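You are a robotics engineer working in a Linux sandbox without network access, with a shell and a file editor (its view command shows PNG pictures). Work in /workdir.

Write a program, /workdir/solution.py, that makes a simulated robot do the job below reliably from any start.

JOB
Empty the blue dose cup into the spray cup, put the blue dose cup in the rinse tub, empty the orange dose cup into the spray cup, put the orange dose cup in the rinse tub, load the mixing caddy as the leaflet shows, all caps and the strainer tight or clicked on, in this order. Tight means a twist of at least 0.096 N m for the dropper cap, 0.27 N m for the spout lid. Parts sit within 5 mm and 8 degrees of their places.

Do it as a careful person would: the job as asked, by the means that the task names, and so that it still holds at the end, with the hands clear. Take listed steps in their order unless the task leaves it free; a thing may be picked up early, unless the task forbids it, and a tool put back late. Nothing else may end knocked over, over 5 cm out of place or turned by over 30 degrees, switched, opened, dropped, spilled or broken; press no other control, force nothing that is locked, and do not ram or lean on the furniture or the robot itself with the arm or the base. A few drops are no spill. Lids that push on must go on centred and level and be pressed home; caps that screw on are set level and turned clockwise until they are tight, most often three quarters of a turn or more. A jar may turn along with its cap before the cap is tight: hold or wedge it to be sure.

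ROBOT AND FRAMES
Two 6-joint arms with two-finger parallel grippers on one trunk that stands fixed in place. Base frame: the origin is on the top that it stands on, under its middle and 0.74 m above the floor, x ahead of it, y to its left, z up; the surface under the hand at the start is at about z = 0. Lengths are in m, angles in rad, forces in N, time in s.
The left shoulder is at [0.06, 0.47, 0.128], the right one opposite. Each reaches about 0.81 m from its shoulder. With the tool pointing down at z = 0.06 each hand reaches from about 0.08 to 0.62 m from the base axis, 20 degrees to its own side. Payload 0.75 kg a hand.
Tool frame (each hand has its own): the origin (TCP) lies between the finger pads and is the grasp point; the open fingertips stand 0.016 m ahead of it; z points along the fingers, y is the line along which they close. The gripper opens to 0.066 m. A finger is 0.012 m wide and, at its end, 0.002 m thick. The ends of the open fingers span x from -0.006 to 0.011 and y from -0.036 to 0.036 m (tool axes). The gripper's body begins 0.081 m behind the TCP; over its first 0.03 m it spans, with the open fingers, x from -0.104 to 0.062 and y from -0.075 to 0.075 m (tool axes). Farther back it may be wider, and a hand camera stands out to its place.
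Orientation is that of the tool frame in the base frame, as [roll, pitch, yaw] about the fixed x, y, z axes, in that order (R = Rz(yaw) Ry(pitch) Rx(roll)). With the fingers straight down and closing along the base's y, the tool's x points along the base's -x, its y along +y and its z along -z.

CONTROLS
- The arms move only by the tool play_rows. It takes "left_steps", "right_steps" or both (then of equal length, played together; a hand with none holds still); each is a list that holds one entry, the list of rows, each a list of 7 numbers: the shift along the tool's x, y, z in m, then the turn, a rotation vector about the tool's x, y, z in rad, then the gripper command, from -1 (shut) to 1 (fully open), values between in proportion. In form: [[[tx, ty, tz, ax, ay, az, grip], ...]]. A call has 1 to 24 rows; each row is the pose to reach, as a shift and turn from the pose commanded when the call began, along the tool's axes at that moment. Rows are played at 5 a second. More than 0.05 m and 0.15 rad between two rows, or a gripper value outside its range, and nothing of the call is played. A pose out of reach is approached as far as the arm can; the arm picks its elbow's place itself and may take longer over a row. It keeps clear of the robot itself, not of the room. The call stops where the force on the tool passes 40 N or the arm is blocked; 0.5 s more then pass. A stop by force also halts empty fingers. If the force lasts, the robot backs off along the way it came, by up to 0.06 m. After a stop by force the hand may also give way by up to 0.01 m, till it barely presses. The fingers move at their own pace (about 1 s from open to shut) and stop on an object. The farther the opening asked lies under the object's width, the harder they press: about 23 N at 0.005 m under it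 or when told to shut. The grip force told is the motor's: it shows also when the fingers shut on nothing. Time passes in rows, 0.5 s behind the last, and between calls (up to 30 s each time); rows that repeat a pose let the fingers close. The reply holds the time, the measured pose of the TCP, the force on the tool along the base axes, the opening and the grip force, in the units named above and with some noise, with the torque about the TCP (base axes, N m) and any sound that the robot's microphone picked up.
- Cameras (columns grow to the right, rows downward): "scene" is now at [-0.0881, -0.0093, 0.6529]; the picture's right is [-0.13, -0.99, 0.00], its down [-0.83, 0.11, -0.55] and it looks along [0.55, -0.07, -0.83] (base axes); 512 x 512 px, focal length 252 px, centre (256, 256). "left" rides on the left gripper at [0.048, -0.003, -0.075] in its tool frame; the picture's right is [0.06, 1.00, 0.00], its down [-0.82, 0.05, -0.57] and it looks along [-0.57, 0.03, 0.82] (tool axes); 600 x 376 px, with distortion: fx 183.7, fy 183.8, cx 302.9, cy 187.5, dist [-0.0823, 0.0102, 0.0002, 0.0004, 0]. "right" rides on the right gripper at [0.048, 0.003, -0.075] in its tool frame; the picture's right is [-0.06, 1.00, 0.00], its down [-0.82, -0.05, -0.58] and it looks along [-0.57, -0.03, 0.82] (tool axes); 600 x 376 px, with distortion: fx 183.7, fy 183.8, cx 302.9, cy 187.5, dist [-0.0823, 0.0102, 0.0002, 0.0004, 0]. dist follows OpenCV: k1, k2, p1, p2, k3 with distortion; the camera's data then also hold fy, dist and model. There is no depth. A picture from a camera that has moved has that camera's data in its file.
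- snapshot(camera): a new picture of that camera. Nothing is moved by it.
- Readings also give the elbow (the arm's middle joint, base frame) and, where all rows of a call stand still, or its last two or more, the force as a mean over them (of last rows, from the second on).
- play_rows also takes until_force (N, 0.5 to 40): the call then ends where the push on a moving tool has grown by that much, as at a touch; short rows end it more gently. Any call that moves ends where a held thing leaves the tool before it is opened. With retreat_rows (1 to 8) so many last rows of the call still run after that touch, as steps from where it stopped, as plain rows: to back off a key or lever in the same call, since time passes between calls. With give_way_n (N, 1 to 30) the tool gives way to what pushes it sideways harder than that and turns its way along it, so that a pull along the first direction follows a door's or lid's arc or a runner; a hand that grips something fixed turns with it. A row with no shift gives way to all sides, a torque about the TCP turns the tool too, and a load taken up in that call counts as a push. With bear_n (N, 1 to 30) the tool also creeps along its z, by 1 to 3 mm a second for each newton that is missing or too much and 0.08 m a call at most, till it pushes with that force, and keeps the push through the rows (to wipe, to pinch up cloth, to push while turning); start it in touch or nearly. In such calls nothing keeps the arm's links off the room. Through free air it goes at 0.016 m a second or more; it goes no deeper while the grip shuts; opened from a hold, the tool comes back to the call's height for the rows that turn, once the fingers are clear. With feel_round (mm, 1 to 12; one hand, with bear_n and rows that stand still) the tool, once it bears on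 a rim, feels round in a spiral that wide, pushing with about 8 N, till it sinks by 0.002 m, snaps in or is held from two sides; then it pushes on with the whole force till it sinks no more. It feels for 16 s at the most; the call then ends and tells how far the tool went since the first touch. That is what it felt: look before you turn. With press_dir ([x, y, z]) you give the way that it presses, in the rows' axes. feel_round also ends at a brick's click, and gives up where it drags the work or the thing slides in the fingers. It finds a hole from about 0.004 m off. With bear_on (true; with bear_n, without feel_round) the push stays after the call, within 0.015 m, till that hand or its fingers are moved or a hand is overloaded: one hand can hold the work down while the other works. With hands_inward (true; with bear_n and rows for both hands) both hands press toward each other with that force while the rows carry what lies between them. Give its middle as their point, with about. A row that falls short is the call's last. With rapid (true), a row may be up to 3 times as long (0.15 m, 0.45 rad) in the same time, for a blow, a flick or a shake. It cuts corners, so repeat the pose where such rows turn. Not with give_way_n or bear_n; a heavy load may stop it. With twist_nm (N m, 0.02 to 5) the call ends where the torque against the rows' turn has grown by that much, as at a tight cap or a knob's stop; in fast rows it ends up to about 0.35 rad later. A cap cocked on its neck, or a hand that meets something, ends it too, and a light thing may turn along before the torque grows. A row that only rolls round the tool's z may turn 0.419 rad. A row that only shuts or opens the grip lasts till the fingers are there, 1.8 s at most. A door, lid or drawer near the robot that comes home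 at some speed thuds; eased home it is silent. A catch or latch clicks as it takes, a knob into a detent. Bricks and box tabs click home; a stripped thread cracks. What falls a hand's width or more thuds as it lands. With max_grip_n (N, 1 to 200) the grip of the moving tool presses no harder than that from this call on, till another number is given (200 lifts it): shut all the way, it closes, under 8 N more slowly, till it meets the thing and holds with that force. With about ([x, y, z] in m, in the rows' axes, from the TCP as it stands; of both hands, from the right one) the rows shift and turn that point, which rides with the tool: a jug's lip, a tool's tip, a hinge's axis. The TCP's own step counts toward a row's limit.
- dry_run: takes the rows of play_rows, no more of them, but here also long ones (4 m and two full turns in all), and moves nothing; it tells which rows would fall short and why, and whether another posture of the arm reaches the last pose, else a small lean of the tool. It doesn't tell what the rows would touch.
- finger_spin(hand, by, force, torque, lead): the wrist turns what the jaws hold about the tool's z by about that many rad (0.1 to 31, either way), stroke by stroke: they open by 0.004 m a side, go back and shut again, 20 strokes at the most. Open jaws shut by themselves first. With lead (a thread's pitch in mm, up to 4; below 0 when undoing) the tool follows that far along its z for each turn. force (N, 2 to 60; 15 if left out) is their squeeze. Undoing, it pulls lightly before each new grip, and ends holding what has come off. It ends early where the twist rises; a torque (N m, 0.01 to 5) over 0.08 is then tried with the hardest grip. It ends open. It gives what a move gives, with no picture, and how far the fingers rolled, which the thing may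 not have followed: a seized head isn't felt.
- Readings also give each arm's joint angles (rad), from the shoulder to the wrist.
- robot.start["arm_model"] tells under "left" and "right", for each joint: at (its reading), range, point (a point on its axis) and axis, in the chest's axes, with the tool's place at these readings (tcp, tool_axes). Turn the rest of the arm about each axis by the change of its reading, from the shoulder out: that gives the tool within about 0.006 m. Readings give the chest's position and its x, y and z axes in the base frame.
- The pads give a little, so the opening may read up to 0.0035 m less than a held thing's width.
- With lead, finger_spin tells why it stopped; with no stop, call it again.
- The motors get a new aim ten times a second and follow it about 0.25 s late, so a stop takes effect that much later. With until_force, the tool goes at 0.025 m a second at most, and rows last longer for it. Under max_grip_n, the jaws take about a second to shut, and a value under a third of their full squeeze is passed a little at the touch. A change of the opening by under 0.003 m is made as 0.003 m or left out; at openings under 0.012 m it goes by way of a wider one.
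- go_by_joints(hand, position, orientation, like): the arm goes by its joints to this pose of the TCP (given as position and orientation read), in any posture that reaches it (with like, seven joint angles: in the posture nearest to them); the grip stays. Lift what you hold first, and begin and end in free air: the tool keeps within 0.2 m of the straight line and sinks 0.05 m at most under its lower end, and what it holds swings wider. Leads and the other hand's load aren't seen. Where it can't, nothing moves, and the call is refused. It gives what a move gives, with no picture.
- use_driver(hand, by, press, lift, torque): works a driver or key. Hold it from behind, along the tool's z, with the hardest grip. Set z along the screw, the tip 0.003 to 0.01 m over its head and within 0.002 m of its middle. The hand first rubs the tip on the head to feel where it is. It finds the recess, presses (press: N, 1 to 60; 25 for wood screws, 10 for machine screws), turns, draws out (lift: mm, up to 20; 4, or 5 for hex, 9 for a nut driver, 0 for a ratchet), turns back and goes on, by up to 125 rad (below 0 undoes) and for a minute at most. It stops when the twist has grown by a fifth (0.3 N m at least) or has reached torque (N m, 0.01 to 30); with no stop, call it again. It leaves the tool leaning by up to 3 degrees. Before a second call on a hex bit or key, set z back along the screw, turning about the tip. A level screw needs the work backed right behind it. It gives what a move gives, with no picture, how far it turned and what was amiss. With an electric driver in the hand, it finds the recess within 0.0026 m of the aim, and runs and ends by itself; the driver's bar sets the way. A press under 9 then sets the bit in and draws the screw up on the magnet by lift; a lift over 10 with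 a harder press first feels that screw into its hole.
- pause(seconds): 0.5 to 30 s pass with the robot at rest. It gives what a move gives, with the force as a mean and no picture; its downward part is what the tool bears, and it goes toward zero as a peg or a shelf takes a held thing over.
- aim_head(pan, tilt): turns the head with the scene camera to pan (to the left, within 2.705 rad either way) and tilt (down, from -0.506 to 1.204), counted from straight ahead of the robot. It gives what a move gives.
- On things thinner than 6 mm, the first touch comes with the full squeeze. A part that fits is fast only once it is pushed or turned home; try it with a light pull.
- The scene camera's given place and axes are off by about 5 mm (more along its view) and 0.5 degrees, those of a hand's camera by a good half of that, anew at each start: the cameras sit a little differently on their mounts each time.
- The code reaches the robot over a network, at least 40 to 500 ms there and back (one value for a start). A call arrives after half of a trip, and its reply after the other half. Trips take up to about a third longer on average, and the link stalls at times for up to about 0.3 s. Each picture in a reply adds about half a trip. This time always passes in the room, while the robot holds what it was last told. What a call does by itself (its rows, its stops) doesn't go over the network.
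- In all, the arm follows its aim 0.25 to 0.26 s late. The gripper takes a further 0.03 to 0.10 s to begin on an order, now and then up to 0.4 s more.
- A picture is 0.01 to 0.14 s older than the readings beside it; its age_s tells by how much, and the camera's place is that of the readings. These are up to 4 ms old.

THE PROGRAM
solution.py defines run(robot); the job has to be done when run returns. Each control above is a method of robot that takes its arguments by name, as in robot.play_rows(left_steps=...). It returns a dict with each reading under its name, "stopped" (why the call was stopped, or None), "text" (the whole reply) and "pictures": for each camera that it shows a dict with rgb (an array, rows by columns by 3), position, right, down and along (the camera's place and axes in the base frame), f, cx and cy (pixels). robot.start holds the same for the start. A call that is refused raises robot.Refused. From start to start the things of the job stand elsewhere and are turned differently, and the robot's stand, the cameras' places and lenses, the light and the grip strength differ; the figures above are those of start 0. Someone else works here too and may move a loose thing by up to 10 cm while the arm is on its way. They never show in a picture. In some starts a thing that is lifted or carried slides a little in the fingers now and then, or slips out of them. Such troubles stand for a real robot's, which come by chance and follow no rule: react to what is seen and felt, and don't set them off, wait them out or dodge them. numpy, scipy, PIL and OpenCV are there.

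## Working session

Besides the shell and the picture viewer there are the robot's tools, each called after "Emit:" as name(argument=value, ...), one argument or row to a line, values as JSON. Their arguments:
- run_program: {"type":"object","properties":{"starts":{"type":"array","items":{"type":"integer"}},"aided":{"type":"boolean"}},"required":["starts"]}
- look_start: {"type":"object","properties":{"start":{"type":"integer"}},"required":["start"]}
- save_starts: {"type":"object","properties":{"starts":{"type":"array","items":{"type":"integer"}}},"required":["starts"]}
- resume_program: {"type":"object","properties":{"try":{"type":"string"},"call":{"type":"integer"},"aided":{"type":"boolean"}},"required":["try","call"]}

Start 0 reads:
clock: 0.0
left_position: [0.3064, 0.1789, 0.338]
left_orientation: [3.133, -0.005, -3.14]
left_contact_force: [0.2, 0.1, -1.1]
left_ft_torque: [0.01, 0.03, -0.01]
left_width: 0.066
left_finger_force: 0.0
left_joint angles: [0.869, 0.175, 0.0, 0.969, 0.0, 2.009, 0.869]
left_elbow: [0.1309, 0.3859, 0.4131]
right_position: [0.3001, -0.4699, 0.3266]
right_orientation: [-3.14, -0.007, -3.138]
right_contact_force: [-0.3, -0.1, 0.0]
right_ft_torque: [0.0, -0.05, -0.01]
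right_width: 0.066
right_finger_force: 0.1
right_joint angles: [0.002, -0.337, 0.0, 1.585, -0.002, 1.902, -0.003]
right_elbow: [0.0171, -0.47, 0.4309]
chest position: [-0.0001, -0.0, 0.1279]
chest axes: [[1.0, 0.0, 0.0], [0.0, 1.0, 0.0], [0.0, 0.0, 1.0]]
head pan, tilt: [-0.129, 0.986]
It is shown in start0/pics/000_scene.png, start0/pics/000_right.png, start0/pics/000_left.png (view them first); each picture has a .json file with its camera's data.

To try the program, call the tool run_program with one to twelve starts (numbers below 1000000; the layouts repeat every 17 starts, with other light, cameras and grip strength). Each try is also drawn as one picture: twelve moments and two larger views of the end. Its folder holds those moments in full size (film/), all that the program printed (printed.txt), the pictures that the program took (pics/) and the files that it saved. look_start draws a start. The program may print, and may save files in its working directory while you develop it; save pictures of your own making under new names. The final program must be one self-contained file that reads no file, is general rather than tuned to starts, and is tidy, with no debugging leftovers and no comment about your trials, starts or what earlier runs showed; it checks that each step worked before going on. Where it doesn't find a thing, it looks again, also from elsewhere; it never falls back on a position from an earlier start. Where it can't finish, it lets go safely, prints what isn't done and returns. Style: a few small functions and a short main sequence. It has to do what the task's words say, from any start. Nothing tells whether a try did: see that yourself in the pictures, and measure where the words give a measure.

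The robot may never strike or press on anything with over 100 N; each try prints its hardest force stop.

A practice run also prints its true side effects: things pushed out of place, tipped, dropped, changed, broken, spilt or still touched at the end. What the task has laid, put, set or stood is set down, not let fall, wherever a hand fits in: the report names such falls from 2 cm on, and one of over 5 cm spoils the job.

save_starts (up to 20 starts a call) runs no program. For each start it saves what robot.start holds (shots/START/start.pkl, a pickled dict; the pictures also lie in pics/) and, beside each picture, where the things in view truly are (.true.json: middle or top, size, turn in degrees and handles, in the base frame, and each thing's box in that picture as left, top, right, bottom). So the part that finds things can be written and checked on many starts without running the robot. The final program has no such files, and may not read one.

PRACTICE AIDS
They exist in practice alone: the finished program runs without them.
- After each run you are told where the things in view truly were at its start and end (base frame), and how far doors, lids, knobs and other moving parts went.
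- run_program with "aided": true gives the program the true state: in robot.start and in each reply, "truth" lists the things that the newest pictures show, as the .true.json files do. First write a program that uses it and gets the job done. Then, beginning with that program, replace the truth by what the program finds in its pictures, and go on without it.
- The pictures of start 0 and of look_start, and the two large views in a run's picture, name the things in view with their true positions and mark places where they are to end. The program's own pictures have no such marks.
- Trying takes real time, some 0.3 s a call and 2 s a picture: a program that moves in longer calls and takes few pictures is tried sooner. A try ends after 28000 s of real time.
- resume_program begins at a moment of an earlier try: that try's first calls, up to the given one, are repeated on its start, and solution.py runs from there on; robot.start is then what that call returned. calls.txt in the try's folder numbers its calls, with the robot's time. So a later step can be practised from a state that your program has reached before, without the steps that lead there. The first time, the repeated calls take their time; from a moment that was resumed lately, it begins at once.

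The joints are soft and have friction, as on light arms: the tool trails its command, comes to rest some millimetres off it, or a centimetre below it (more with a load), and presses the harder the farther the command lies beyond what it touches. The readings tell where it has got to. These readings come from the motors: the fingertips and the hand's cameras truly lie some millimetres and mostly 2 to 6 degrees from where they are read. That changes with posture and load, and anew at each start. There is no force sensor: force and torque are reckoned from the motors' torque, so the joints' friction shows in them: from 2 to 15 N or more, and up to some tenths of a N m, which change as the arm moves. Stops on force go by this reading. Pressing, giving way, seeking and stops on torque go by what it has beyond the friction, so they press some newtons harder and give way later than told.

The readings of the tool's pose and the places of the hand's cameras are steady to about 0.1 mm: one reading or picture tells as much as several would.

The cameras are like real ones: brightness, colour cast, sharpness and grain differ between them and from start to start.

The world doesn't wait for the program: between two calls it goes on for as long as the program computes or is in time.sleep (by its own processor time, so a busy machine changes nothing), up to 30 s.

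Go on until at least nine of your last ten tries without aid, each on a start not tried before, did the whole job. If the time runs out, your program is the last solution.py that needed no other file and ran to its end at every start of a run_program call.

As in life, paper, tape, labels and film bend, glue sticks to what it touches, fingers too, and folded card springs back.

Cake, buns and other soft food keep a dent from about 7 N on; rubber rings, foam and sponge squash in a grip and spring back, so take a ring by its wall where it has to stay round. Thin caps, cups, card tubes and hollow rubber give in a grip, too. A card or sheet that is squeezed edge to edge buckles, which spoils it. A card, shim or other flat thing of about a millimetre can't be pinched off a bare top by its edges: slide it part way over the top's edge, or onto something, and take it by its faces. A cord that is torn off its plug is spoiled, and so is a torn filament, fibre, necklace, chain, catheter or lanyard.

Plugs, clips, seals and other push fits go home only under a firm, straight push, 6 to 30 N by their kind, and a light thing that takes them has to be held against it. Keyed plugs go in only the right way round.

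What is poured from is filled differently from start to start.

```bash
cd /workdir; ls -laR . | head -50; cat start0/pics/*.json; nproc; free -g; python3 -c "import cv2, scipy, numpy; print(cv2.__version__, scipy.__version__, numpy.__version__)"; pip list 2>/dev/null
```

```text
.:
total 16
drwxr-xr-x  4 agent agent 4096 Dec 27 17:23 .
drwxr-xr-x 22 root  root  4096 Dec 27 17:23 ..
drwxr-xr-x  2 agent agent 4096 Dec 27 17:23 pics
drwxr-xr-x  3 agent agent 4096 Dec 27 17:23 start0

./pics:
total 8
drwxr-xr-x 2 agent agent 4096 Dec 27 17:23 .
drwxr-xr-x 4 agent agent 4096 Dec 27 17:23 ..

./start0:
total 12
drwxr-xr-x 3 agent agent 4096 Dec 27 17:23 .
drwxr-xr-x 4 agent agent 4096 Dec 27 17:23 ..
drwxr-xr-x 2 agent agent 4096 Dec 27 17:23 pics

./start0/pics:
total 1016
drwxr-xr-x 2 agent agent   4096 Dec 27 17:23 .
drwxr-xr-x 3 agent agent   4096 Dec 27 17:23 ..
-rw-r--r-- 1 agent agent    275 Jan  1  1970 000_left.json
-rw-r--r-- 1 agent agent 332252 Jan  1  1970 000_left.png
-rw-r--r-- 1 agent agent    278 Jan  1  1970 000_right.json
-rw-r--r-- 1 agent agent 330594 Jan  1  1970 000_right.png
-rw-r--r-- 1 agent agent    201 Jan  1  1970 000_scene.json
-rw-r--r-- 1 agent agent 352066 Jan  1  1970 000_scene.png
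{"position": [0.2583, 0.175, 0.4128], "right": [-0.0612, 0.9981, 0.0077], "down": [0.8202, 0.0459, 0.5703], "along": [0.5688, 0.0413, -0.8214], "f": 183.7, "cx": 302.9, "cy": 187.5, "fy": 183.8, "dist": [-0.0823, 0.0102, 0.0002, 0.0004, 0], "model": "radial", "age_s": 0.037}{"position": [0.2535, -0.4675, 0.4018], "right": [0.0559, 0.9984, -0.0029], "down": [0.821, -0.0443, 0.5693], "along": [0.5682, -0.0342, -0.8222], "f": 183.7, "cx": 302.9, "cy": 187.5, "fy": 183.8, "dist": [-0.0823, 0.0102, 0.0002, 0.0004, 0], "model": "radial", "age_s": 0.032}{"position": [-0.0881, -0.0093, 0.6529], "right": [-0.1283, -0.9917, 0.0], "down": [-0.8266, 0.1069, -0.5525], "along": [0.5479, -0.0709, -0.8335], "f": 251.8, "cx": 256.0, "cy": 256.0, "age_s": 0.031}2
               total        used        free      shared  buff/cache   available
Mem:               3           0           3           0           0           3
Swap:              0           0           0
4.12.0 1.16.1 2.3.5
```

View /workdir/start0/pics/000_scene.png

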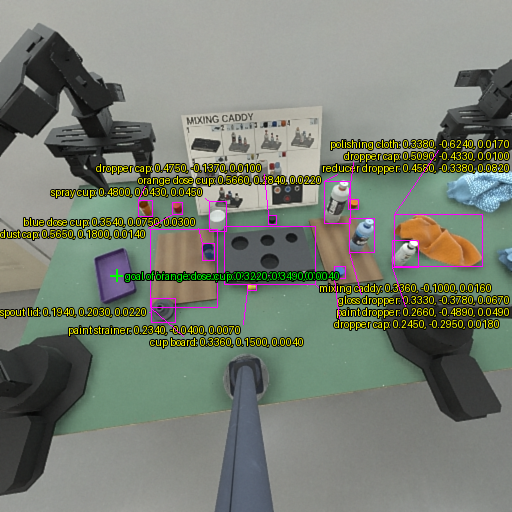

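View /workdir/start0/pics/000_right.png

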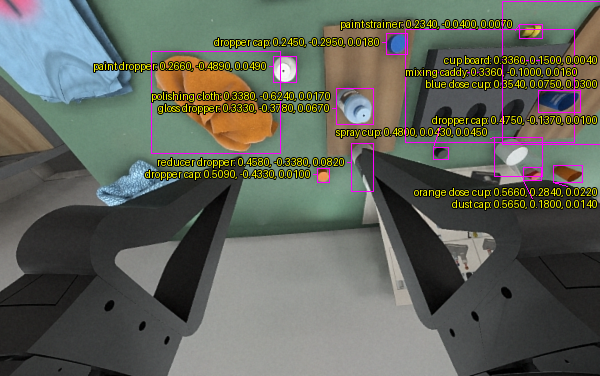

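View /workdir/start0/pics/000_left.png

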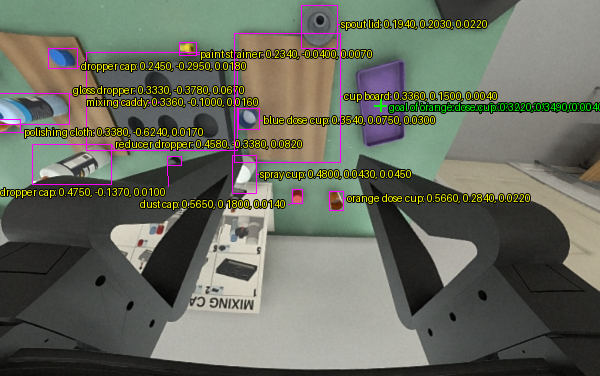

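Emit:
save_starts(
  starts=[0,1,2,3,4,5,6,7,8,9,10,11,12,13,14,15,16],
)

```text
shots/0: start.pkl, pics/000_scene.true.json, pics/000_right.true.json, pics/000_left.true.json
shots/1: start.pkl, pics/000_scene.true.json, pics/000_right.true.json, pics/000_left.true.json
shots/2: start.pkl, pics/000_scene.true.json, pics/000_right.true.json, pics/000_left.true.json
shots/3: start.pkl, pics/000_scene.true.json, pics/000_right.true.json, pics/000_left.true.json
shots/4: start.pkl, pics/000_scene.true.json, pics/000_right.true.json, pics/000_left.true.json
shots/5: start.pkl, pics/000_scene.true.json, pics/000_right.true.json, pics/000_left.true.json
shots/6: start.pkl, pics/000_scene.true.json, pics/000_right.true.json, pics/000_left.true.json
shots/7: start.pkl, pics/000_scene.true.json, pics/000_right.true.json, pics/000_left.true.json
shots/8: start.pkl, pics/000_scene.true.json, pics/000_right.true.json, pics/000_left.true.json
shots/9: start.pkl, pics/000_scene.true.json, pics/000_right.true.json, pics/000_left.true.json
shots/10: start.pkl, pics/000_scene.true.json, pics/000_right.true.json, pics/000_left.true.json
shots/11: start.pkl, pics/000_scene.true.json, pics/000_right.true.json, pics/000_left.true.json
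shots/12: start.pkl, pics/000_scene.true.json, pics/000_right.true.json, pics/000_left.true.json
shots/13: start.pkl, pics/000_scene.true.json, pics/000_right.true.json, pics/000_left.true.json
shots/14: start.pkl, pics/000_scene.true.json, pics/000_right.true.json, pics/000_left.true.json
shots/15: start.pkl, pics/000_scene.true.json, pics/000_right.true.json, pics/000_left.true.json
shots/16: start.pkl, pics/000_scene.true.json, pics/000_right.true.json, pics/000_left.true.json
```

```bash
cd /workdir; ls -R shots/0; cat shots/0/pics/000_scene.true.json; python3 -c "
import pickle,pprint,numpy as np
s=pickle.load(open('shots/0/start.pkl','rb'))
for k,v in s.items():
    if k=='pictures':
        for c,p in v.items(): print(c,{a:(b.shape if hasattr(b,'shape') else b) for a,b in p.items()})
    else: print(k, v)
"
```

```text
shots/0:
pics
start.pkl

shots/0/pics:
000_left.json
000_left.png
000_left.true.json
000_right.json
000_right.png
000_right.true.json
000_scene.json
000_scene.png
000_scene.true.json
{"time_s": 0.0, "things": [{"name": "blue dose cup", "centre": [0.354, 0.075, 0.03], "size": [0.035, 0.035, 0.044], "yaw": -21.0, "tilt": 0, "foot_top_z": [0.008, 0.052], "box": [202, 243, 214, 260]}, {"name": "spray cup", "centre": [0.48, 0.043, 0.045], "size": [0.052, 0.052, 0.082], "yaw": 119.0, "tilt": 11, "foot_top_z": [-0.001, 0.091], "box": [209, 201, 226, 231]}, {"name": "rinse tub inside", "top": [0.322, 0.349, 0.004], "size": [0.08, 0.15], "yaw": -71.0}, {"name": "orange dose cup", "centre": [0.566, 0.284, 0.022], "size": [0.035, 0.035, 0.044], "yaw": -128.0, "tilt": 0, "foot_top_z": [0.0, 0.044], "box": [138, 200, 152, 216]}, {"name": "mixing caddy", "centre": [0.336, -0.1, 0.016], "size": [0.25, 0.16, 0.032], "yaw": -90.0, "tilt": 0, "foot_top_z": [0.0, 0.032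], "box": [224, 226, 315, 284]}, {"name": "reducer dropper", "centre": [0.458, -0.338, 0.082], "size": [0.051, 0.051, 0.148], "yaw": 135.0, "tilt": 0, "foot_top_z": [0.008, 0.156], "box": [324, 181, 350, 223]}, {"name": "gloss dropper", "centre": [0.333, -0.378, 0.067], "size": [0.042, 0.042, 0.118], "yaw": -90.0, "tilt": 0, "foot_top_z": [0.008, 0.126], "box": [349, 218, 374, 252]}, {"name": "paint dropper", "centre": [0.266, -0.489, 0.049], "size": [0.036, 0.036, 0.097], "yaw": -98.0, "tilt": 0, "foot_top_z": [0.0, 0.097], "box": [392, 240, 418, 267]}, {"name": "dropper cap", "centre": [0.509, -0.433, 0.01], "size": [0.029, 0.029, 0.019], "yaw": 20.0, "tilt": 0, "foot_top_z": [0.0, 0.019], "box": [348, 199, 358, 209]}, {"name": "dropper cap", "centre": [0.245, -0.295, 0.018], "size": [0.027, 0.027, 0.019], "yaw": 90.0, "tilt": 0, "foot_top_z": [0.008, 0.027], "box": [334, 266, 345, 278]}, {"name": "dropper cap", "centre": [0.475, -0.137, 0.01], "size": [0.025, 0.025, 0.019], "yaw": -108.0, "tilt": 0, "foot_top_z": [0.0, 0.019], "box": [268, 215, 276, 224]}, {"name": "spout lid", "centre": [0.194, 0.203, 0.022], "size": [0.06, 0.06, 0.034], "yaw": -176.0, "tilt": 11, "foot_top_z": [0.0, 0.045], "box": [151, 298, 175, 322]}, {"name": "paint strainer", "centre": [0.234, -0.04, 0.007], "size": [0.017, 0.017, 0.022], "yaw": -22.0, "tilt": 82, "foot_top_z": [-0.005, 0.02], "box": [247, 284, 256, 290]}, {"name": "dust cap", "centre": [0.565, 0.18, 0.014], "size": [0.028, 0.028, 0.028], "yaw": -24.0, "tilt": 0, "foot_top_z": [0.0, 0.028], "box": [172, 202, 182, 214]}, {"name": "cup board", "centre": [0.336, 0.15, 0.004], "size": [0.18, 0.25, 0.008], "yaw": -90.0, "tilt": 0, "foot_top_z": [0.0, 0.008], "box": [150, 229, 217, 307]}, {"name": "polishing cloth", "centre": [0.338,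 -0.624, 0.017], "corners": [[0.22, -0.686, 0.008], [0.264, -0.756, 0.001], [0.412, -0.642, 0.001], [0.37, -0.523, 0.001]], "top_z": 0.049, "own_corners": [[0.346, -0.633, 0.001], [0.391, -0.539, 0.001], [0.364, -0.552, 0.034], [0.264, -0.756, 0.001]], "lies_open": 0.26, "box": [394, 214, 482, 266]}]}stopped None
text clock: 0.0
left_position: [0.3064, 0.1789, 0.338]
left_orientation: [3.133, -0.005, -3.14]
left_contact_force: [0.2, 0.1, -1.1]
left_ft_torque: [0.01, 0.03, -0.01]
left_width: 0.066
left_finger_force: 0.0
left_joint angles: [0.869, 0.175, 0.0, 0.969, 0.0, 2.009, 0.869]
left_elbow: [0.1309, 0.3859, 0.4131]
right_position: [0.3001, -0.4699, 0.3266]
right_orientation: [-3.14, -0.007, -3.138]
right_contact_force: [-0.3, -0.1, 0.0]
right_ft_torque: [0.0, -0.05, -0.01]
right_width: 0.066
right_finger_force: 0.1
right_joint angles: [0.002, -0.337, 0.0, 1.585, -0.002, 1.902, -0.003]
right_elbow: [0.0171, -0.47, 0.4309]
chest position: [-0.0001, -0.0, 0.1279]
chest axes: [[1.0, 0.0, 0.0], [0.0, 1.0, 0.0], [0.0, 0.0, 1.0]]
head pan, tilt: [-0.129, 0.986]
clock 0.0
left_position [0.3064, 0.1789, 0.338]
left_orientation [3.133, -0.005, -3.14]
left_contact_force [0.2, 0.1, -1.1]
left_ft_torque [0.01, 0.03, -0.01]
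left_width 0.066
left_finger_force 0.0
left_joint angles [0.869, 0.175, 0.0, 0.969, 0.0, 2.009, 0.869]
left_elbow [0.1309, 0.3859, 0.4131]
right_position [0.3001, -0.4699, 0.3266]
right_orientation [-3.14, -0.007, -3.138]
right_contact_force [-0.3, -0.1, 0.0]
right_ft_torque [0.0, -0.05, -0.01]
right_width 0.066
right_finger_force 0.1
right_joint angles [0.002, -0.337, 0.0, 1.585, -0.002, 1.902, -0.003]
right_elbow [0.0171, -0.47, 0.4309]
chest position [-0.0001, -0.0, 0.1279]
chest axes [[1.0, 0.0, 0.0], [0.0, 1.0, 0.0], [0.0, 0.0, 1.0]]
head pan, tilt [-0.129, 0.986]
scene {'position': (3,), 'right': (3,), 'down': (3,), 'along': (3,), 'f': 251.8, 'cx': 256.0, 'cy': 256.0, 'age_s': 0.031, 'rgb': (512, 512, 3)}
right {'position': (3,), 'right': (3,), 'down': (3,), 'along': (3,), 'f': 183.7, 'cx': 302.9, 'cy': 187.5, 'fy': 183.8, 'dist': (5,), 'model': 'radial', 'age_s': 0.032, 'rgb': (376, 600, 3)}
left {'position': (3,), 'right': (3,), 'down': (3,), 'along': (3,), 'f': 183.7, 'cx': 302.9, 'cy': 187.5, 'fy': 183.8, 'dist': (5,), 'model': 'radial', 'age_s': 0.037, 'rgb': (376, 600, 3)}
arm_model {'left': {'at': [0.86882, 0.17418, 0.0, 0.96883, -0.00035, 2.00905, 0.869], 'range': [[-3.05433, 3.05433], [-1.81514, 1.22173], [0.0, 0.0], [0.03491, 3.10669], [-3.05433, 3.05433], [-1.8326, 2.19911], [-3.05433, 3.05433]], 'point': [[0.06, 0.47, -0.048], [0.06, 0.47, 0.0], [0.06, 0.47, 0.0], [0.1315, 0.3855, 0.2852], [0.249, 0.2466, 0.3681], [0.3077, 0.1771, 0.4096], [0.307, 0.178, 0.3049]], 'axis': [[0.0, 0.0, -1.0], [0.7635, 0.6458, 0.0], [0.0, 0.0, 0.0], [0.7635, 0.6458, 0.0], [-0.5876, 0.6947, -0.4148], [0.7634, 0.6459, 0.0003], [0.0066, -0.0083, 0.9999]], 'slides': [False, False, False, False, False, False, False], 'tcp': [0.3065, 0.1788, 0.2099], 'tool_axes': [[-1.0, -0.0012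, 0.0058], [-0.0011, 1.0, 0.0083], [-0.0058, 0.0083, -0.9999]]}, 'right': {'at': [0.0014, -0.3365, 0.0, 1.58389, -0.0014, 1.90171, -0.00349], 'range': [[-3.05433, 3.05433], [-1.81514, 1.22173], [0.0, 0.0], [0.03491, 3.10669], [-3.05433, 3.05433], [-1.8326, 2.19911], [-3.05433, 3.05433]], 'point': [[0.06, -0.47, -0.048], [0.06, -0.47, 0.0], [0.06, -0.47, 0.0], [0.0172, -0.4701, 0.3029], [0.2068, -0.4698, 0.3664], [0.3016, -0.4697, 0.3982], [0.3008, -0.4698, 0.2935]], 'axis': [[0.0, 0.0, 1.0], [-0.0014, 1.0, 0.0], [0.0, 0.0, 0.0], [-0.0014, 1.0, 0.0], [0.9482, 0.0014, 0.3178], [-0.001, 1.0, -0.0014], [-0.0076, -0.0014, -1.0]], 'slides': [False, False, False, False, False, False, False], 'tcp': [0.3002, -0.4699, 0.1985], 'tool_axes': [[-1.0, -0.0037, 0.0068], [-0.0037, 1.0, -0.0014], [-0.0068, -0.0014, -1.0]]}}
```

View /workdir/shots/0/pics/000_scene.png

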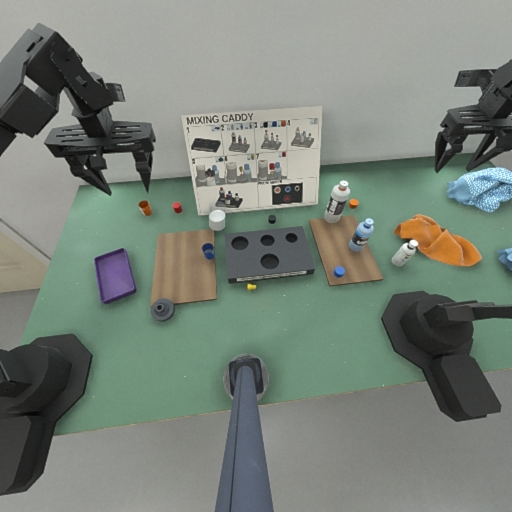

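```bash
cd /workdir; mkdir -p view; python3 -c "
from PIL import Image
import numpy as np
ims=[Image.open(f'shots/{i}/pics/000_scene.png').convert('RGB').crop((40,70,512,370)).resize((944,600),Image.LANCZOS) for i in range(17)]
for k in range(0,17,4):
    W=Image.new('RGB',(1888,1200))
    for j,im in enumerate(ims[k:k+4]): W.paste(im,((j%2)*944,(j//2)*600))
    W.save(f'view/all{k//4}.png')
Image.open('shots/0/pics/000_scene.png').crop((170,95,335,225)).resize((1320,1040),Image.LANCZOS).save('view/leaf0.png')
"
python3 -c "
import json
for i in range(17):
    t=json.load(open(f'shots/{i}/pics/000_scene.true.json'))
    print('---',i)
    for x in t['things']:
        print('  ',x['name'],x.get('centre',x.get('top')),x.get('size'),x.get('yaw'),x.get('tilt'))
"
```

```text
--- 0
   blue dose cup [0.354, 0.075, 0.03] [0.035, 0.035, 0.044] -21.0 0
   spray cup [0.48, 0.043, 0.045] [0.052, 0.052, 0.082] 119.0 11
   rinse tub inside [0.322, 0.349, 0.004] [0.08, 0.15] -71.0 None
   orange dose cup [0.566, 0.284, 0.022] [0.035, 0.035, 0.044] -128.0 0
   mixing caddy [0.336, -0.1, 0.016] [0.25, 0.16, 0.032] -90.0 0
   reducer dropper [0.458, -0.338, 0.082] [0.051, 0.051, 0.148] 135.0 0
   gloss dropper [0.333, -0.378, 0.067] [0.042, 0.042, 0.118] -90.0 0
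   paint dropper [0.266, -0.489, 0.049] [0.036, 0.036, 0.097] -98.0 0
   dropper cap [0.509, -0.433, 0.01] [0.029, 0.029, 0.019] 20.0 0
   dropper cap [0.245, -0.295, 0.018] [0.027, 0.027, 0.019] 90.0 0
   dropper cap [0.475, -0.137, 0.01] [0.025, 0.025, 0.019] -108.0 0
   spout lid [0.194, 0.203, 0.022] [0.06, 0.06, 0.034] -176.0 11
   paint strainer [0.234, -0.04, 0.007] [0.017, 0.017, 0.022] -22.0 82
   dust cap [0.565, 0.18, 0.014] [0.028, 0.028, 0.028] -24.0 0
   cup board [0.336, 0.15, 0.004] [0.18, 0.25, 0.008] -90.0 0
   polishing cloth [0.338, -0.624, 0.017] None None None
--- 1
   blue dose cup [0.462, 0.207, 0.022] [0.035, 0.035, 0.044] 156.0 0
   spray cup [0.31, 0.237, 0.049] [0.052, 0.052, 0.082] 90.0 0
   rinse tub inside [0.25, 0.396, 0.004] [0.08, 0.15] -78.0 None
   orange dose cup [0.395, 0.167, 0.03] [0.035, 0.035, 0.044] -44.0 0
   mixing caddy [0.288, -0.061, 0.016] [0.25, 0.16, 0.032] -92.0 0
   reducer dropper [0.42, -0.137, 0.074] [0.051, 0.051, 0.148] 80.0 0
   gloss dropper [0.283, -0.328, 0.067] [0.042, 0.042, 0.118] -90.0 0
   paint dropper [0.189, -0.425, 0.017] [0.036, 0.036, 0.097] -169.0 90
   dropper cap [0.417, -0.352, 0.015] [0.029, 0.029, 0.019] -46.0 29
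   dropper cap [0.195, -0.245, 0.018] [0.027, 0.027, 0.019] 90.0 0
   dropper cap [0.408, -0.271, 0.018] [0.025, 0.025, 0.019] -152.0 0
   spout lid [0.102, -0.059, 0.017] [0.06, 0.06, 0.034] -117.0 0
   paint strainer [0.374, 0.309, 0.007] [0.017, 0.017, 0.022] -61.0 82
   dust cap [0.011, 0.19, 0.014] [0.028, 0.028, 0.028] -40.0 0
   polishing cloth [0.288, -0.574, 0.017] None None None
   cup board [0.286, 0.2, 0.004] [0.18, 0.25, 0.008] -90.0 0
--- 2
   blue dose cup [0.054, 0.195, 0.022] [0.035, 0.035, 0.044] -156.0 0
   spray cup [0.468, 0.14, 0.041] [0.052, 0.052, 0.082] 172.0 0
   rinse tub inside [0.276, 0.488, 0.004] [0.08, 0.15] -99.0 None
   orange dose cup [0.222, 0.389, 0.03] [0.035, 0.035, 0.044] -73.0 0
   mixing caddy [0.329, 0.049, 0.016] [0.25, 0.16, 0.032] -89.0 0
   reducer dropper [0.53, -0.218, 0.074] [0.051, 0.051, 0.148] 100.0 0
   gloss dropper [0.346, -0.229, 0.067] [0.042, 0.042, 0.118] -95.0 0
   paint dropper [0.149, -0.335, 0.049] [0.036, 0.036, 0.097] 109.0 0
   dropper cap [0.562, -0.292, 0.01] [0.029, 0.029, 0.019] 20.0 0
   dropper cap [0.266, -0.138, 0.018] [0.027, 0.027, 0.019] 85.0 0
   dropper cap [0.454, -0.036, 0.01] [0.025, 0.025, 0.019] 149.0 0
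   spout lid [0.145, -0.001, 0.017] [0.06, 0.06, 0.034] 0.0 0
   paint strainer [0.489, 0.303, 0.007] [0.017, 0.017, 0.022] 63.0 82
   dust cap [0.362, 0.37, 0.022] [0.028, 0.028, 0.028] -151.0 0
   polishing cloth [0.338, -0.474, 0.017] None None None
   cup board [0.336, 0.3, 0.004] [0.18, 0.25, 0.008] -90.0 0
--- 3
   blue dose cup [0.155, -0.057, 0.022] [0.035, 0.035, 0.044] -28.0 0
   spray cup [0.407, 0.3, 0.047] [0.052, 0.052, 0.082] -110.0 19
   rinse tub inside [0.235, 0.391, 0.004] [0.08, 0.15] -108.0 None
   orange dose cup [0.375, 0.162, 0.03] [0.035, 0.035, 0.044] -159.0 0
   mixing caddy [0.293, -0.058, 0.016] [0.25, 0.16, 0.032] -89.0 0
   reducer dropper [0.436, -0.394, 0.074] [0.051, 0.051, 0.148] 93.0 0
   gloss dropper [0.287, -0.329, 0.067] [0.042, 0.042, 0.118] -88.0 0
   paint dropper [0.258, -0.417, 0.049] [0.036, 0.036, 0.097] 97.0 0
   dropper cap [0.367, -0.232, 0.018] [0.029, 0.029, 0.019] -48.0 0
   dropper cap [0.197, -0.248, 0.018] [0.027, 0.027, 0.019] 92.0 0
   dropper cap [0.412, -0.097, 0.01] [0.025, 0.025, 0.019] -30.0 0
   spout lid [0.035, 0.177, 0.017] [0.06, 0.06, 0.034] -90.0 0
   paint strainer [0.32, 0.25, 0.015] [0.017, 0.017, 0.022] 109.0 82
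   dust cap [0.108, 0.166, 0.014] [0.028, 0.028, 0.028] -96.0 0
   polishing cloth [0.288, -0.574, 0.017] None None None
   cup board [0.297, 0.203, 0.004] [0.18, 0.25, 0.008] -94.0 0
--- 4
   blue dose cup [0.256, 0.176, 0.03] [0.035, 0.035, 0.044] 156.0 0
   spray cup [0.458, -0.158, 0.041] [0.052, 0.052, 0.082] -89.0 0
   rinse tub inside [0.291, 0.335, 0.004] [0.08, 0.15] -77.0 None
   orange dose cup [0.41, 0.139, 0.03] [0.035, 0.035, 0.044] 28.0 0
   mixing caddy [0.316, -0.1, 0.016] [0.25, 0.16, 0.032] -97.0 0
   reducer dropper [0.457, -0.383, 0.082] [0.051, 0.051, 0.148] -105.0 0
   gloss dropper [0.333, -0.378, 0.067] [0.042, 0.042, 0.118] -90.0 0
   paint dropper [0.291, -0.454, 0.049] [0.036, 0.036, 0.097] 178.0 0
   dropper cap [0.424, -0.477, 0.01] [0.029, 0.029, 0.019] -52.0 0
   dropper cap [0.245, -0.295, 0.018] [0.027, 0.027, 0.019] 90.0 0
   dropper cap [0.482, -0.302, 0.013] [0.025, 0.025, 0.019] -95.0 90
   spout lid [0.098, 0.136, 0.017] [0.06, 0.06, 0.034] 114.0 0
   paint strainer [0.416, 0.07, 0.016] [0.017, 0.017, 0.022] -22.0 79
   dust cap [0.493, 0.211, 0.014] [0.028, 0.028, 0.028] -99.0 89
   cup board [0.336, 0.15, 0.004] [0.18, 0.25, 0.008] -90.0 0
   rinse tub [0.291, 0.335, 0.011] [0.09, 0.16, 0.022] -77.0 0
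--- 5
   blue dose cup [0.536, 0.324, 0.022] [0.035, 0.035, 0.044] 68.0 0
   spray cup [0.196, 0.014, 0.041] [0.052, 0.052, 0.082] -21.0 0
   rinse tub inside [0.303, 0.438, 0.004] [0.08, 0.15] -85.0 None
   orange dose cup [0.436, 0.225, 0.03] [0.035, 0.035, 0.044] 19.0 0
   mixing caddy [0.336, 0.0, 0.016] [0.25, 0.16, 0.032] -90.0 0
   reducer dropper [0.094, -0.103, 0.074] [0.051, 0.051, 0.148] -43.0 0
   gloss dropper [0.333, -0.278, 0.067] [0.042, 0.042, 0.118] -90.0 0
   paint dropper [0.104, -0.321, 0.049] [0.036, 0.036, 0.097] -3.0 0
   dropper cap [0.452, -0.124, 0.01] [0.029, 0.029, 0.019] 53.0 0
   dropper cap [0.245, -0.195, 0.018] [0.027, 0.027, 0.019] 90.0 0
   dropper cap [0.312, -0.206, 0.018] [0.025, 0.025, 0.019] -49.0 0
   spout lid [0.446, 0.303, 0.025] [0.06, 0.06, 0.034] -166.0 0
   paint strainer [0.182, 0.37, 0.007] [0.017, 0.017, 0.022] 176.0 82
   dust cap [0.337, 0.37, 0.014] [0.028, 0.028, 0.028] 0.0 89
   polishing cloth [0.338, -0.524, 0.017] None None None
   cup board [0.336, 0.25, 0.004] [0.18, 0.25, 0.008] -90.0 0
--- 6
   blue dose cup [0.492, 0.224, 0.022] [0.035, 0.035, 0.044] 177.0 0
   spray cup [0.252, 0.128, 0.049] [0.052, 0.052, 0.082] 71.0 0
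   rinse tub inside [0.288, 0.386, 0.004] [0.08, 0.15] -101.0 None
   orange dose cup [0.466, 0.339, 0.022] [0.035, 0.035, 0.044] 6.0 0
   mixing caddy [0.336, -0.05, 0.016] [0.25, 0.16, 0.032] -90.0 0
   reducer dropper [0.568, -0.334, 0.025] [0.051, 0.051, 0.148] 93.0 90
   gloss dropper [0.333, -0.328, 0.067] [0.042, 0.042, 0.118] -90.0 0
   paint dropper [0.133, -0.346, 0.018] [0.036, 0.036, 0.097] 91.0 90
   dropper cap [0.381, -0.267, 0.018] [0.029, 0.029, 0.019] 168.0 0
   dropper cap [0.245, -0.245, 0.018] [0.027, 0.027, 0.019] 90.0 0
   dropper cap [0.465, -0.094, 0.01] [0.025, 0.025, 0.019] -177.0 0
   spout lid [0.153, 0.199, 0.021] [0.06, 0.06, 0.034] -4.0 8
   paint strainer [0.26, 0.276, 0.015] [0.017, 0.017, 0.022] -112.0 82
   dust cap [0.304, 0.28, 0.022] [0.028, 0.028, 0.028] -84.0 0
   polishing cloth [0.338, -0.574, 0.017] None None None
   cup board [0.307, 0.204, 0.004] [0.18, 0.25, 0.008] -95.0 0
--- 7
   blue dose cup [0.383, 0.274, 0.03] [0.035, 0.035, 0.044] -16.0 0
   spray cup [0.287, 0.316, 0.049] [0.052, 0.052, 0.082] -54.0 0
   rinse tub inside [0.309, 0.422, 0.004] [0.08, 0.15] -86.0 None
   orange dose cup [0.078, 0.328, 0.022] [0.035, 0.035, 0.044] -22.0 0
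   mixing caddy [0.336, 0.0, 0.016] [0.25, 0.16, 0.032] -90.0 0
   reducer dropper [0.465, -0.134, 0.074] [0.051, 0.051, 0.148] 28.0 0
   gloss dropper [0.333, -0.278, 0.067] [0.042, 0.042, 0.118] -90.0 0
   paint dropper [0.283, -0.38, 0.049] [0.036, 0.036, 0.097] 37.0 0
   dropper cap [0.472, 0.059, 0.01] [0.029, 0.029, 0.019] 53.0 0
   dropper cap [0.245, -0.195, 0.018] [0.027, 0.027, 0.019] 90.0 0
   dropper cap [0.164, -0.152, 0.01] [0.025, 0.025, 0.019] 158.0 0
   spout lid [0.049, 0.167, 0.017] [0.06, 0.06, 0.034] 6.0 0
   paint strainer [0.483, 0.243, 0.007] [0.017, 0.017, 0.022] -94.0 82
   dust cap [0.19, 0.097, 0.014] [0.028, 0.028, 0.028] 159.0 0
   polishing cloth [0.338, -0.524, 0.017] None None None
   cup board [0.336, 0.25, 0.004] [0.18, 0.25, 0.008] -90.0 0
--- 8
   blue dose cup [0.531, 0.206, 0.022] [0.035, 0.035, 0.044] -82.0 0
   spray cup [0.155, -0.042, 0.041] [0.052, 0.052, 0.082] -68.0 0
   rinse tub inside [0.275, 0.308, 0.004] [0.08, 0.15] -91.0 None
   orange dose cup [0.077, 0.126, 0.022] [0.035, 0.035, 0.044] 84.0 0
   mixing caddy [0.286, -0.1, 0.016] [0.25, 0.16, 0.032] -90.0 0
   reducer dropper [0.425, -0.068, 0.074] [0.051, 0.051, 0.148] 111.0 0
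   gloss dropper [0.283, -0.378, 0.067] [0.042, 0.042, 0.118] -90.0 0
   paint dropper [0.185, -0.474, 0.049] [0.036, 0.036, 0.097] 2.0 0
   dropper cap [0.503, -0.362, 0.01] [0.029, 0.029, 0.019] 11.0 0
   dropper cap [0.195, -0.295, 0.018] [0.027, 0.027, 0.019] 90.0 0
   dropper cap [0.428, 0.019, 0.01] [0.025, 0.025, 0.019] 162.0 0
   spout lid [0.156, 0.145, 0.024] [0.06, 0.06, 0.034] 100.0 16
   paint strainer [0.384, 0.069, 0.015] [0.017, 0.017, 0.022] 143.0 82
   dust cap [0.307, 0.202, 0.022] [0.028, 0.028, 0.028] -26.0 0
   cup board [0.286, 0.15, 0.004] [0.18, 0.25, 0.008] -90.0 0
   polishing cloth [0.288, -0.624, 0.017] None None None
--- 9
   blue dose cup [0.59, 0.233, 0.022] [0.035, 0.035, 0.044] -22.0 0
   spray cup [0.306, 0.196, 0.049] [0.052, 0.052, 0.082] -55.0 0
   rinse tub inside [0.332, 0.443, 0.004] [0.08, 0.15] -85.0 None
   orange dose cup [0.333, 0.334, 0.03] [0.035, 0.035, 0.044] -120.0 0
   mixing caddy [0.326, -0.002, 0.016] [0.25, 0.16, 0.032] -88.0 0
   reducer dropper [0.13, -0.168, 0.074] [0.051, 0.051, 0.148] -170.0 0
   gloss dropper [0.333, -0.278, 0.067] [0.042, 0.042, 0.118] -90.0 0
   paint dropper [0.235, -0.345, 0.049] [0.036, 0.036, 0.097] 10.0 0
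   dropper cap [0.206, 0.093, 0.01] [0.029, 0.029, 0.019] -84.0 0
   dropper cap [0.245, -0.195, 0.018] [0.027, 0.027, 0.019] 90.0 0
   dropper cap [0.441, -0.151, 0.014] [0.025, 0.025, 0.019] -153.0 27
   spout lid [0.405, 0.206, 0.025] [0.06, 0.06, 0.034] -70.0 0
   paint strainer [0.215, 0.252, 0.015] [0.017, 0.017, 0.022] 1.0 82
   dust cap [0.449, 0.033, 0.014] [0.028, 0.028, 0.028] -54.0 0
   polishing cloth [0.338, -0.524, 0.017] None None None
   cup board [0.329, 0.246, 0.004] [0.18, 0.25, 0.008] -89.0 0
--- 10
   blue dose cup [0.439, 0.059, 0.022] [0.035, 0.035, 0.044] -101.0 0
   spray cup [0.243, 0.152, 0.049] [0.052, 0.052, 0.082] 12.0 0
   rinse tub inside [0.264, 0.374, 0.004] [0.08, 0.15] -92.0 None
   orange dose cup [0.109, 0.166, 0.022] [0.035, 0.035, 0.044] 114.0 0
   mixing caddy [0.297, -0.037, 0.016] [0.25, 0.16, 0.032] -88.0 0
   reducer dropper [0.368, -0.299, 0.082] [0.051, 0.051, 0.148] 57.0 0
   gloss dropper [0.297, -0.327, 0.067] [0.042, 0.042, 0.118] -94.0 0
   paint dropper [0.065, -0.313, 0.049] [0.036, 0.036, 0.097] 170.0 0
   dropper cap [0.206, -0.303, 0.018] [0.029, 0.029, 0.019] 31.0 0
   dropper cap [0.215, -0.238, 0.018] [0.027, 0.027, 0.019] 86.0 0
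   dropper cap [0.455, 0.005, 0.01] [0.025, 0.025, 0.019] -14.0 0
   spout lid [0.138, 0.053, 0.017] [0.06, 0.06, 0.034] 76.0 0
   paint strainer [0.297, 0.281, 0.015] [0.017, 0.017, 0.022] 4.0 82
   dust cap [0.133, 0.234, 0.018] [0.028, 0.028, 0.028] -65.0 19
   polishing cloth [0.288, -0.574, 0.017] None None None
   cup board [0.275, 0.21, 0.004] [0.18, 0.25, 0.008] -85.0 0
--- 11
   blue dose cup [0.443, 0.248, 0.03] [0.035, 0.035, 0.044] 162.0 0
   spray cup [0.535, 0.338, 0.041] [0.052, 0.052, 0.082] -111.0 0
   rinse tub inside [0.28, 0.426, 0.004] [0.08, 0.15] -78.0 None
   orange dose cup [0.152, 0.289, 0.022] [0.035, 0.035, 0.044] 1.0 0
   mixing caddy [0.34, -0.008, 0.016] [0.25, 0.16, 0.032] -90.0 0
   reducer dropper [0.451, -0.307, 0.082] [0.051, 0.051, 0.148] 175.0 0
   gloss dropper [0.329, -0.282, 0.067] [0.042, 0.042, 0.118] -90.0 0
   paint dropper [0.268, -0.343, 0.049] [0.036, 0.036, 0.097] -97.0 0
   dropper cap [0.463, -0.212, 0.015] [0.029, 0.029, 0.019] 29.0 28
   dropper cap [0.241, -0.199, 0.018] [0.027, 0.027, 0.019] 90.0 0
   dropper cap [0.392, -0.177, 0.018] [0.025, 0.025, 0.019] -91.0 0
   spout lid [0.274, 0.23, 0.025] [0.06, 0.06, 0.034] 145.0 0
   paint strainer [0.164, 0.218, 0.007] [0.017, 0.017, 0.022] 154.0 82
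   dust cap [0.188, 0.067, 0.014] [0.028, 0.028, 0.028] -157.0 0
   polishing cloth [0.338, -0.524, 0.017] None None None
   cup board [0.324, 0.257, 0.004] [0.18, 0.25, 0.008] -90.0 0
--- 12
   blue dose cup [0.561, 0.27, 0.022] [0.035, 0.035, 0.044] 44.0 0
   spray cup [0.26, 0.204, 0.049] [0.052, 0.052, 0.082] 8.0 0
   rinse tub inside [0.297, 0.338, 0.004] [0.08, 0.15] -109.0 None
   orange dose cup [0.316, 0.089, 0.03] [0.035, 0.035, 0.044] -114.0 0
   mixing caddy [0.349, -0.106, 0.016] [0.25, 0.16, 0.032] -88.0 0
   reducer dropper [0.56, -0.352, 0.026] [0.051, 0.051, 0.148] 77.0 90
   gloss dropper [0.333, -0.378, 0.067] [0.042, 0.042, 0.118] -90.0 0
   paint dropper [0.368, -0.468, 0.049] [0.036, 0.036, 0.097] -111.0 0
   dropper cap [0.465, -0.439, 0.01] [0.029, 0.029, 0.019] -179.0 0
   dropper cap [0.245, -0.295, 0.018] [0.027, 0.027, 0.019] 90.0 0
   dropper cap [0.472, 0.02, 0.01] [0.025, 0.025, 0.019] -132.0 0
   spout lid [0.451, 0.179, 0.025] [0.06, 0.06, 0.034] 41.0 0
   paint strainer [0.229, 0.039, 0.007] [0.017, 0.017, 0.022] 140.0 82
   dust cap [0.474, -0.066, 0.014] [0.028, 0.028, 0.028] -34.0 0
   cup board [0.336, 0.15, 0.004] [0.18, 0.25, 0.008] -90.0 0
   rinse tub [0.297, 0.338, 0.011] [0.09, 0.16, 0.022] -109.0 0
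--- 13
   blue dose cup [0.325, 0.273, 0.03] [0.035, 0.035, 0.044] 38.0 0
   spray cup [0.164, 0.168, 0.041] [0.052, 0.052, 0.082] 179.0 0
   rinse tub inside [0.283, 0.386, 0.004] [0.08, 0.15] -83.0 None
   orange dose cup [0.464, 0.099, 0.022] [0.035, 0.035, 0.044] 124.0 0
   mixing caddy [0.333, -0.054, 0.016] [0.25, 0.16, 0.032] -88.0 0
   reducer dropper [0.455, -0.495, 0.026] [0.051, 0.051, 0.148] -179.0 90
   gloss dropper [0.333, -0.328, 0.067] [0.042, 0.042, 0.118] -90.0 0
   paint dropper [0.206, -0.43, 0.049] [0.036, 0.036, 0.097] 150.0 0
   dropper cap [0.503, -0.32, 0.01] [0.029, 0.029, 0.019] 65.0 0
   dropper cap [0.245, -0.245, 0.018] [0.027, 0.027, 0.019] 90.0 0
   dropper cap [0.169, -0.137, 0.01] [0.025, 0.025, 0.019] -106.0 0
   spout lid [0.407, 0.203, 0.025] [0.06, 0.06, 0.034] -5.0 0
   paint strainer [0.516, 0.3, 0.007] [0.017, 0.017, 0.022] 89.0 82
   dust cap [0.203, -0.035, 0.014] [0.028, 0.028, 0.028] -92.0 0
   polishing cloth [0.338, -0.574, 0.017] None None None
   cup board [0.316, 0.192, 0.004] [0.18, 0.25, 0.008] -91.0 0
--- 14
   blue dose cup [0.067, 0.088, 0.022] [0.035, 0.035, 0.044] -71.0 0
   spray cup [0.283, 0.134, 0.049] [0.052, 0.052, 0.082] 77.0 0
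   rinse tub inside [0.301, 0.335, 0.004] [0.08, 0.15] -79.0 None
   orange dose cup [0.405, 0.12, 0.03] [0.035, 0.035, 0.044] -112.0 0
   mixing caddy [0.336, -0.1, 0.016] [0.25, 0.16, 0.032] -90.0 0
   reducer dropper [0.466, -0.168, 0.074] [0.051, 0.051, 0.148] -2.0 0
   gloss dropper [0.333, -0.378, 0.067] [0.042, 0.042, 0.118] -90.0 0
   paint dropper [0.371, -0.465, 0.049] [0.036, 0.036, 0.097] 8.0 0
   dropper cap [0.378, -0.264, 0.018] [0.029, 0.029, 0.019] 116.0 0
   dropper cap [0.245, -0.295, 0.018] [0.027, 0.027, 0.019] 90.0 0
   dropper cap [0.525, -0.337, 0.01] [0.025, 0.025, 0.019] -4.0 0
   spout lid [0.561, 0.208, 0.017] [0.06, 0.06, 0.034] 1.0 0
   paint strainer [0.338, 0.118, 0.015] [0.017, 0.017, 0.022] 146.0 82
   dust cap [0.402, 0.184, 0.022] [0.028, 0.028, 0.028] 149.0 0
   cup board [0.336, 0.15, 0.004] [0.18, 0.25, 0.008] -90.0 0
   polishing cloth [0.338, -0.624, 0.017] None None None
--- 15
   blue dose cup [0.561, 0.317, 0.022] [0.035, 0.035, 0.044] -101.0 0
   spray cup [0.426, 0.199, 0.049] [0.052, 0.052, 0.082] -121.0 0
   rinse tub inside [0.286, 0.446, 0.004] [0.08, 0.15] -104.0 None
   orange dose cup [0.263, 0.282, 0.03] [0.035, 0.035, 0.044] 106.0 0
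   mixing caddy [0.336, 0.0, 0.016] [0.25, 0.16, 0.032] -90.0 0
   reducer dropper [0.511, -0.364, 0.074] [0.051, 0.051, 0.148] 49.0 0
   gloss dropper [0.333, -0.278, 0.067] [0.042, 0.042, 0.118] -90.0 0
   paint dropper [0.357, -0.397, 0.049] [0.036, 0.036, 0.097] 13.0 0
   dropper cap [0.068, -0.228, 0.01] [0.029, 0.029, 0.019] 38.0 0
   dropper cap [0.245, -0.195, 0.018] [0.027, 0.027, 0.019] 90.0 0
   dropper cap [0.202, -0.088, 0.01] [0.025, 0.025, 0.019] -158.0 0
   spout lid [0.19, 0.03, 0.017] [0.06, 0.06, 0.034] -171.0 0
   paint strainer [0.326, 0.199, 0.015] [0.017, 0.017, 0.022] 73.0 82
   dust cap [0.39, 0.339, 0.022] [0.028, 0.028, 0.028] 21.0 0
   polishing cloth [0.338, -0.524, 0.017] None None None
   cup board [0.318, 0.258, 0.004] [0.18, 0.25, 0.008] -84.0 0
--- 16
   blue dose cup [0.632, 0.171, 0.022] [0.035, 0.035, 0.044] -171.0 0
   spray cup [0.484, 0.129, 0.045] [0.052, 0.052, 0.082] -36.0 12
   rinse tub inside [0.282, 0.328, 0.004] [0.08, 0.15] -91.0 None
   orange dose cup [0.117, 0.117, 0.022] [0.035, 0.035, 0.044] 15.0 0
   mixing caddy [0.326, -0.108, 0.016] [0.25, 0.16, 0.032] -89.0 0
   reducer dropper [0.508, -0.394, 0.074] [0.051, 0.051, 0.148] -121.0 0
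   gloss dropper [0.333, -0.378, 0.067] [0.042, 0.042, 0.118] -90.0 0
   paint dropper [0.267, -0.474, 0.049] [0.036, 0.036, 0.097] -33.0 0
   dropper cap [0.378, -0.287, 0.018] [0.029, 0.029, 0.019] -142.0 0
   dropper cap [0.245, -0.295, 0.018] [0.027, 0.027, 0.019] 90.0 0
   dropper cap [0.443, 0.018, 0.01] [0.025, 0.025, 0.019] -125.0 0
   spout lid [0.28, 0.132, 0.025] [0.06, 0.06, 0.034] -100.0 0
   paint strainer [0.315, 0.256, 0.007] [0.017, 0.017, 0.022] 30.0 82
   dust cap [0.372, 0.167, 0.022] [0.028, 0.028, 0.028] 62.0 0
   cup board [0.336, 0.15, 0.004] [0.18, 0.25, 0.008] -90.0 0
   rinse tub [0.282, 0.328, 0.011] [0.09, 0.16, 0.022] -91.0 0
```

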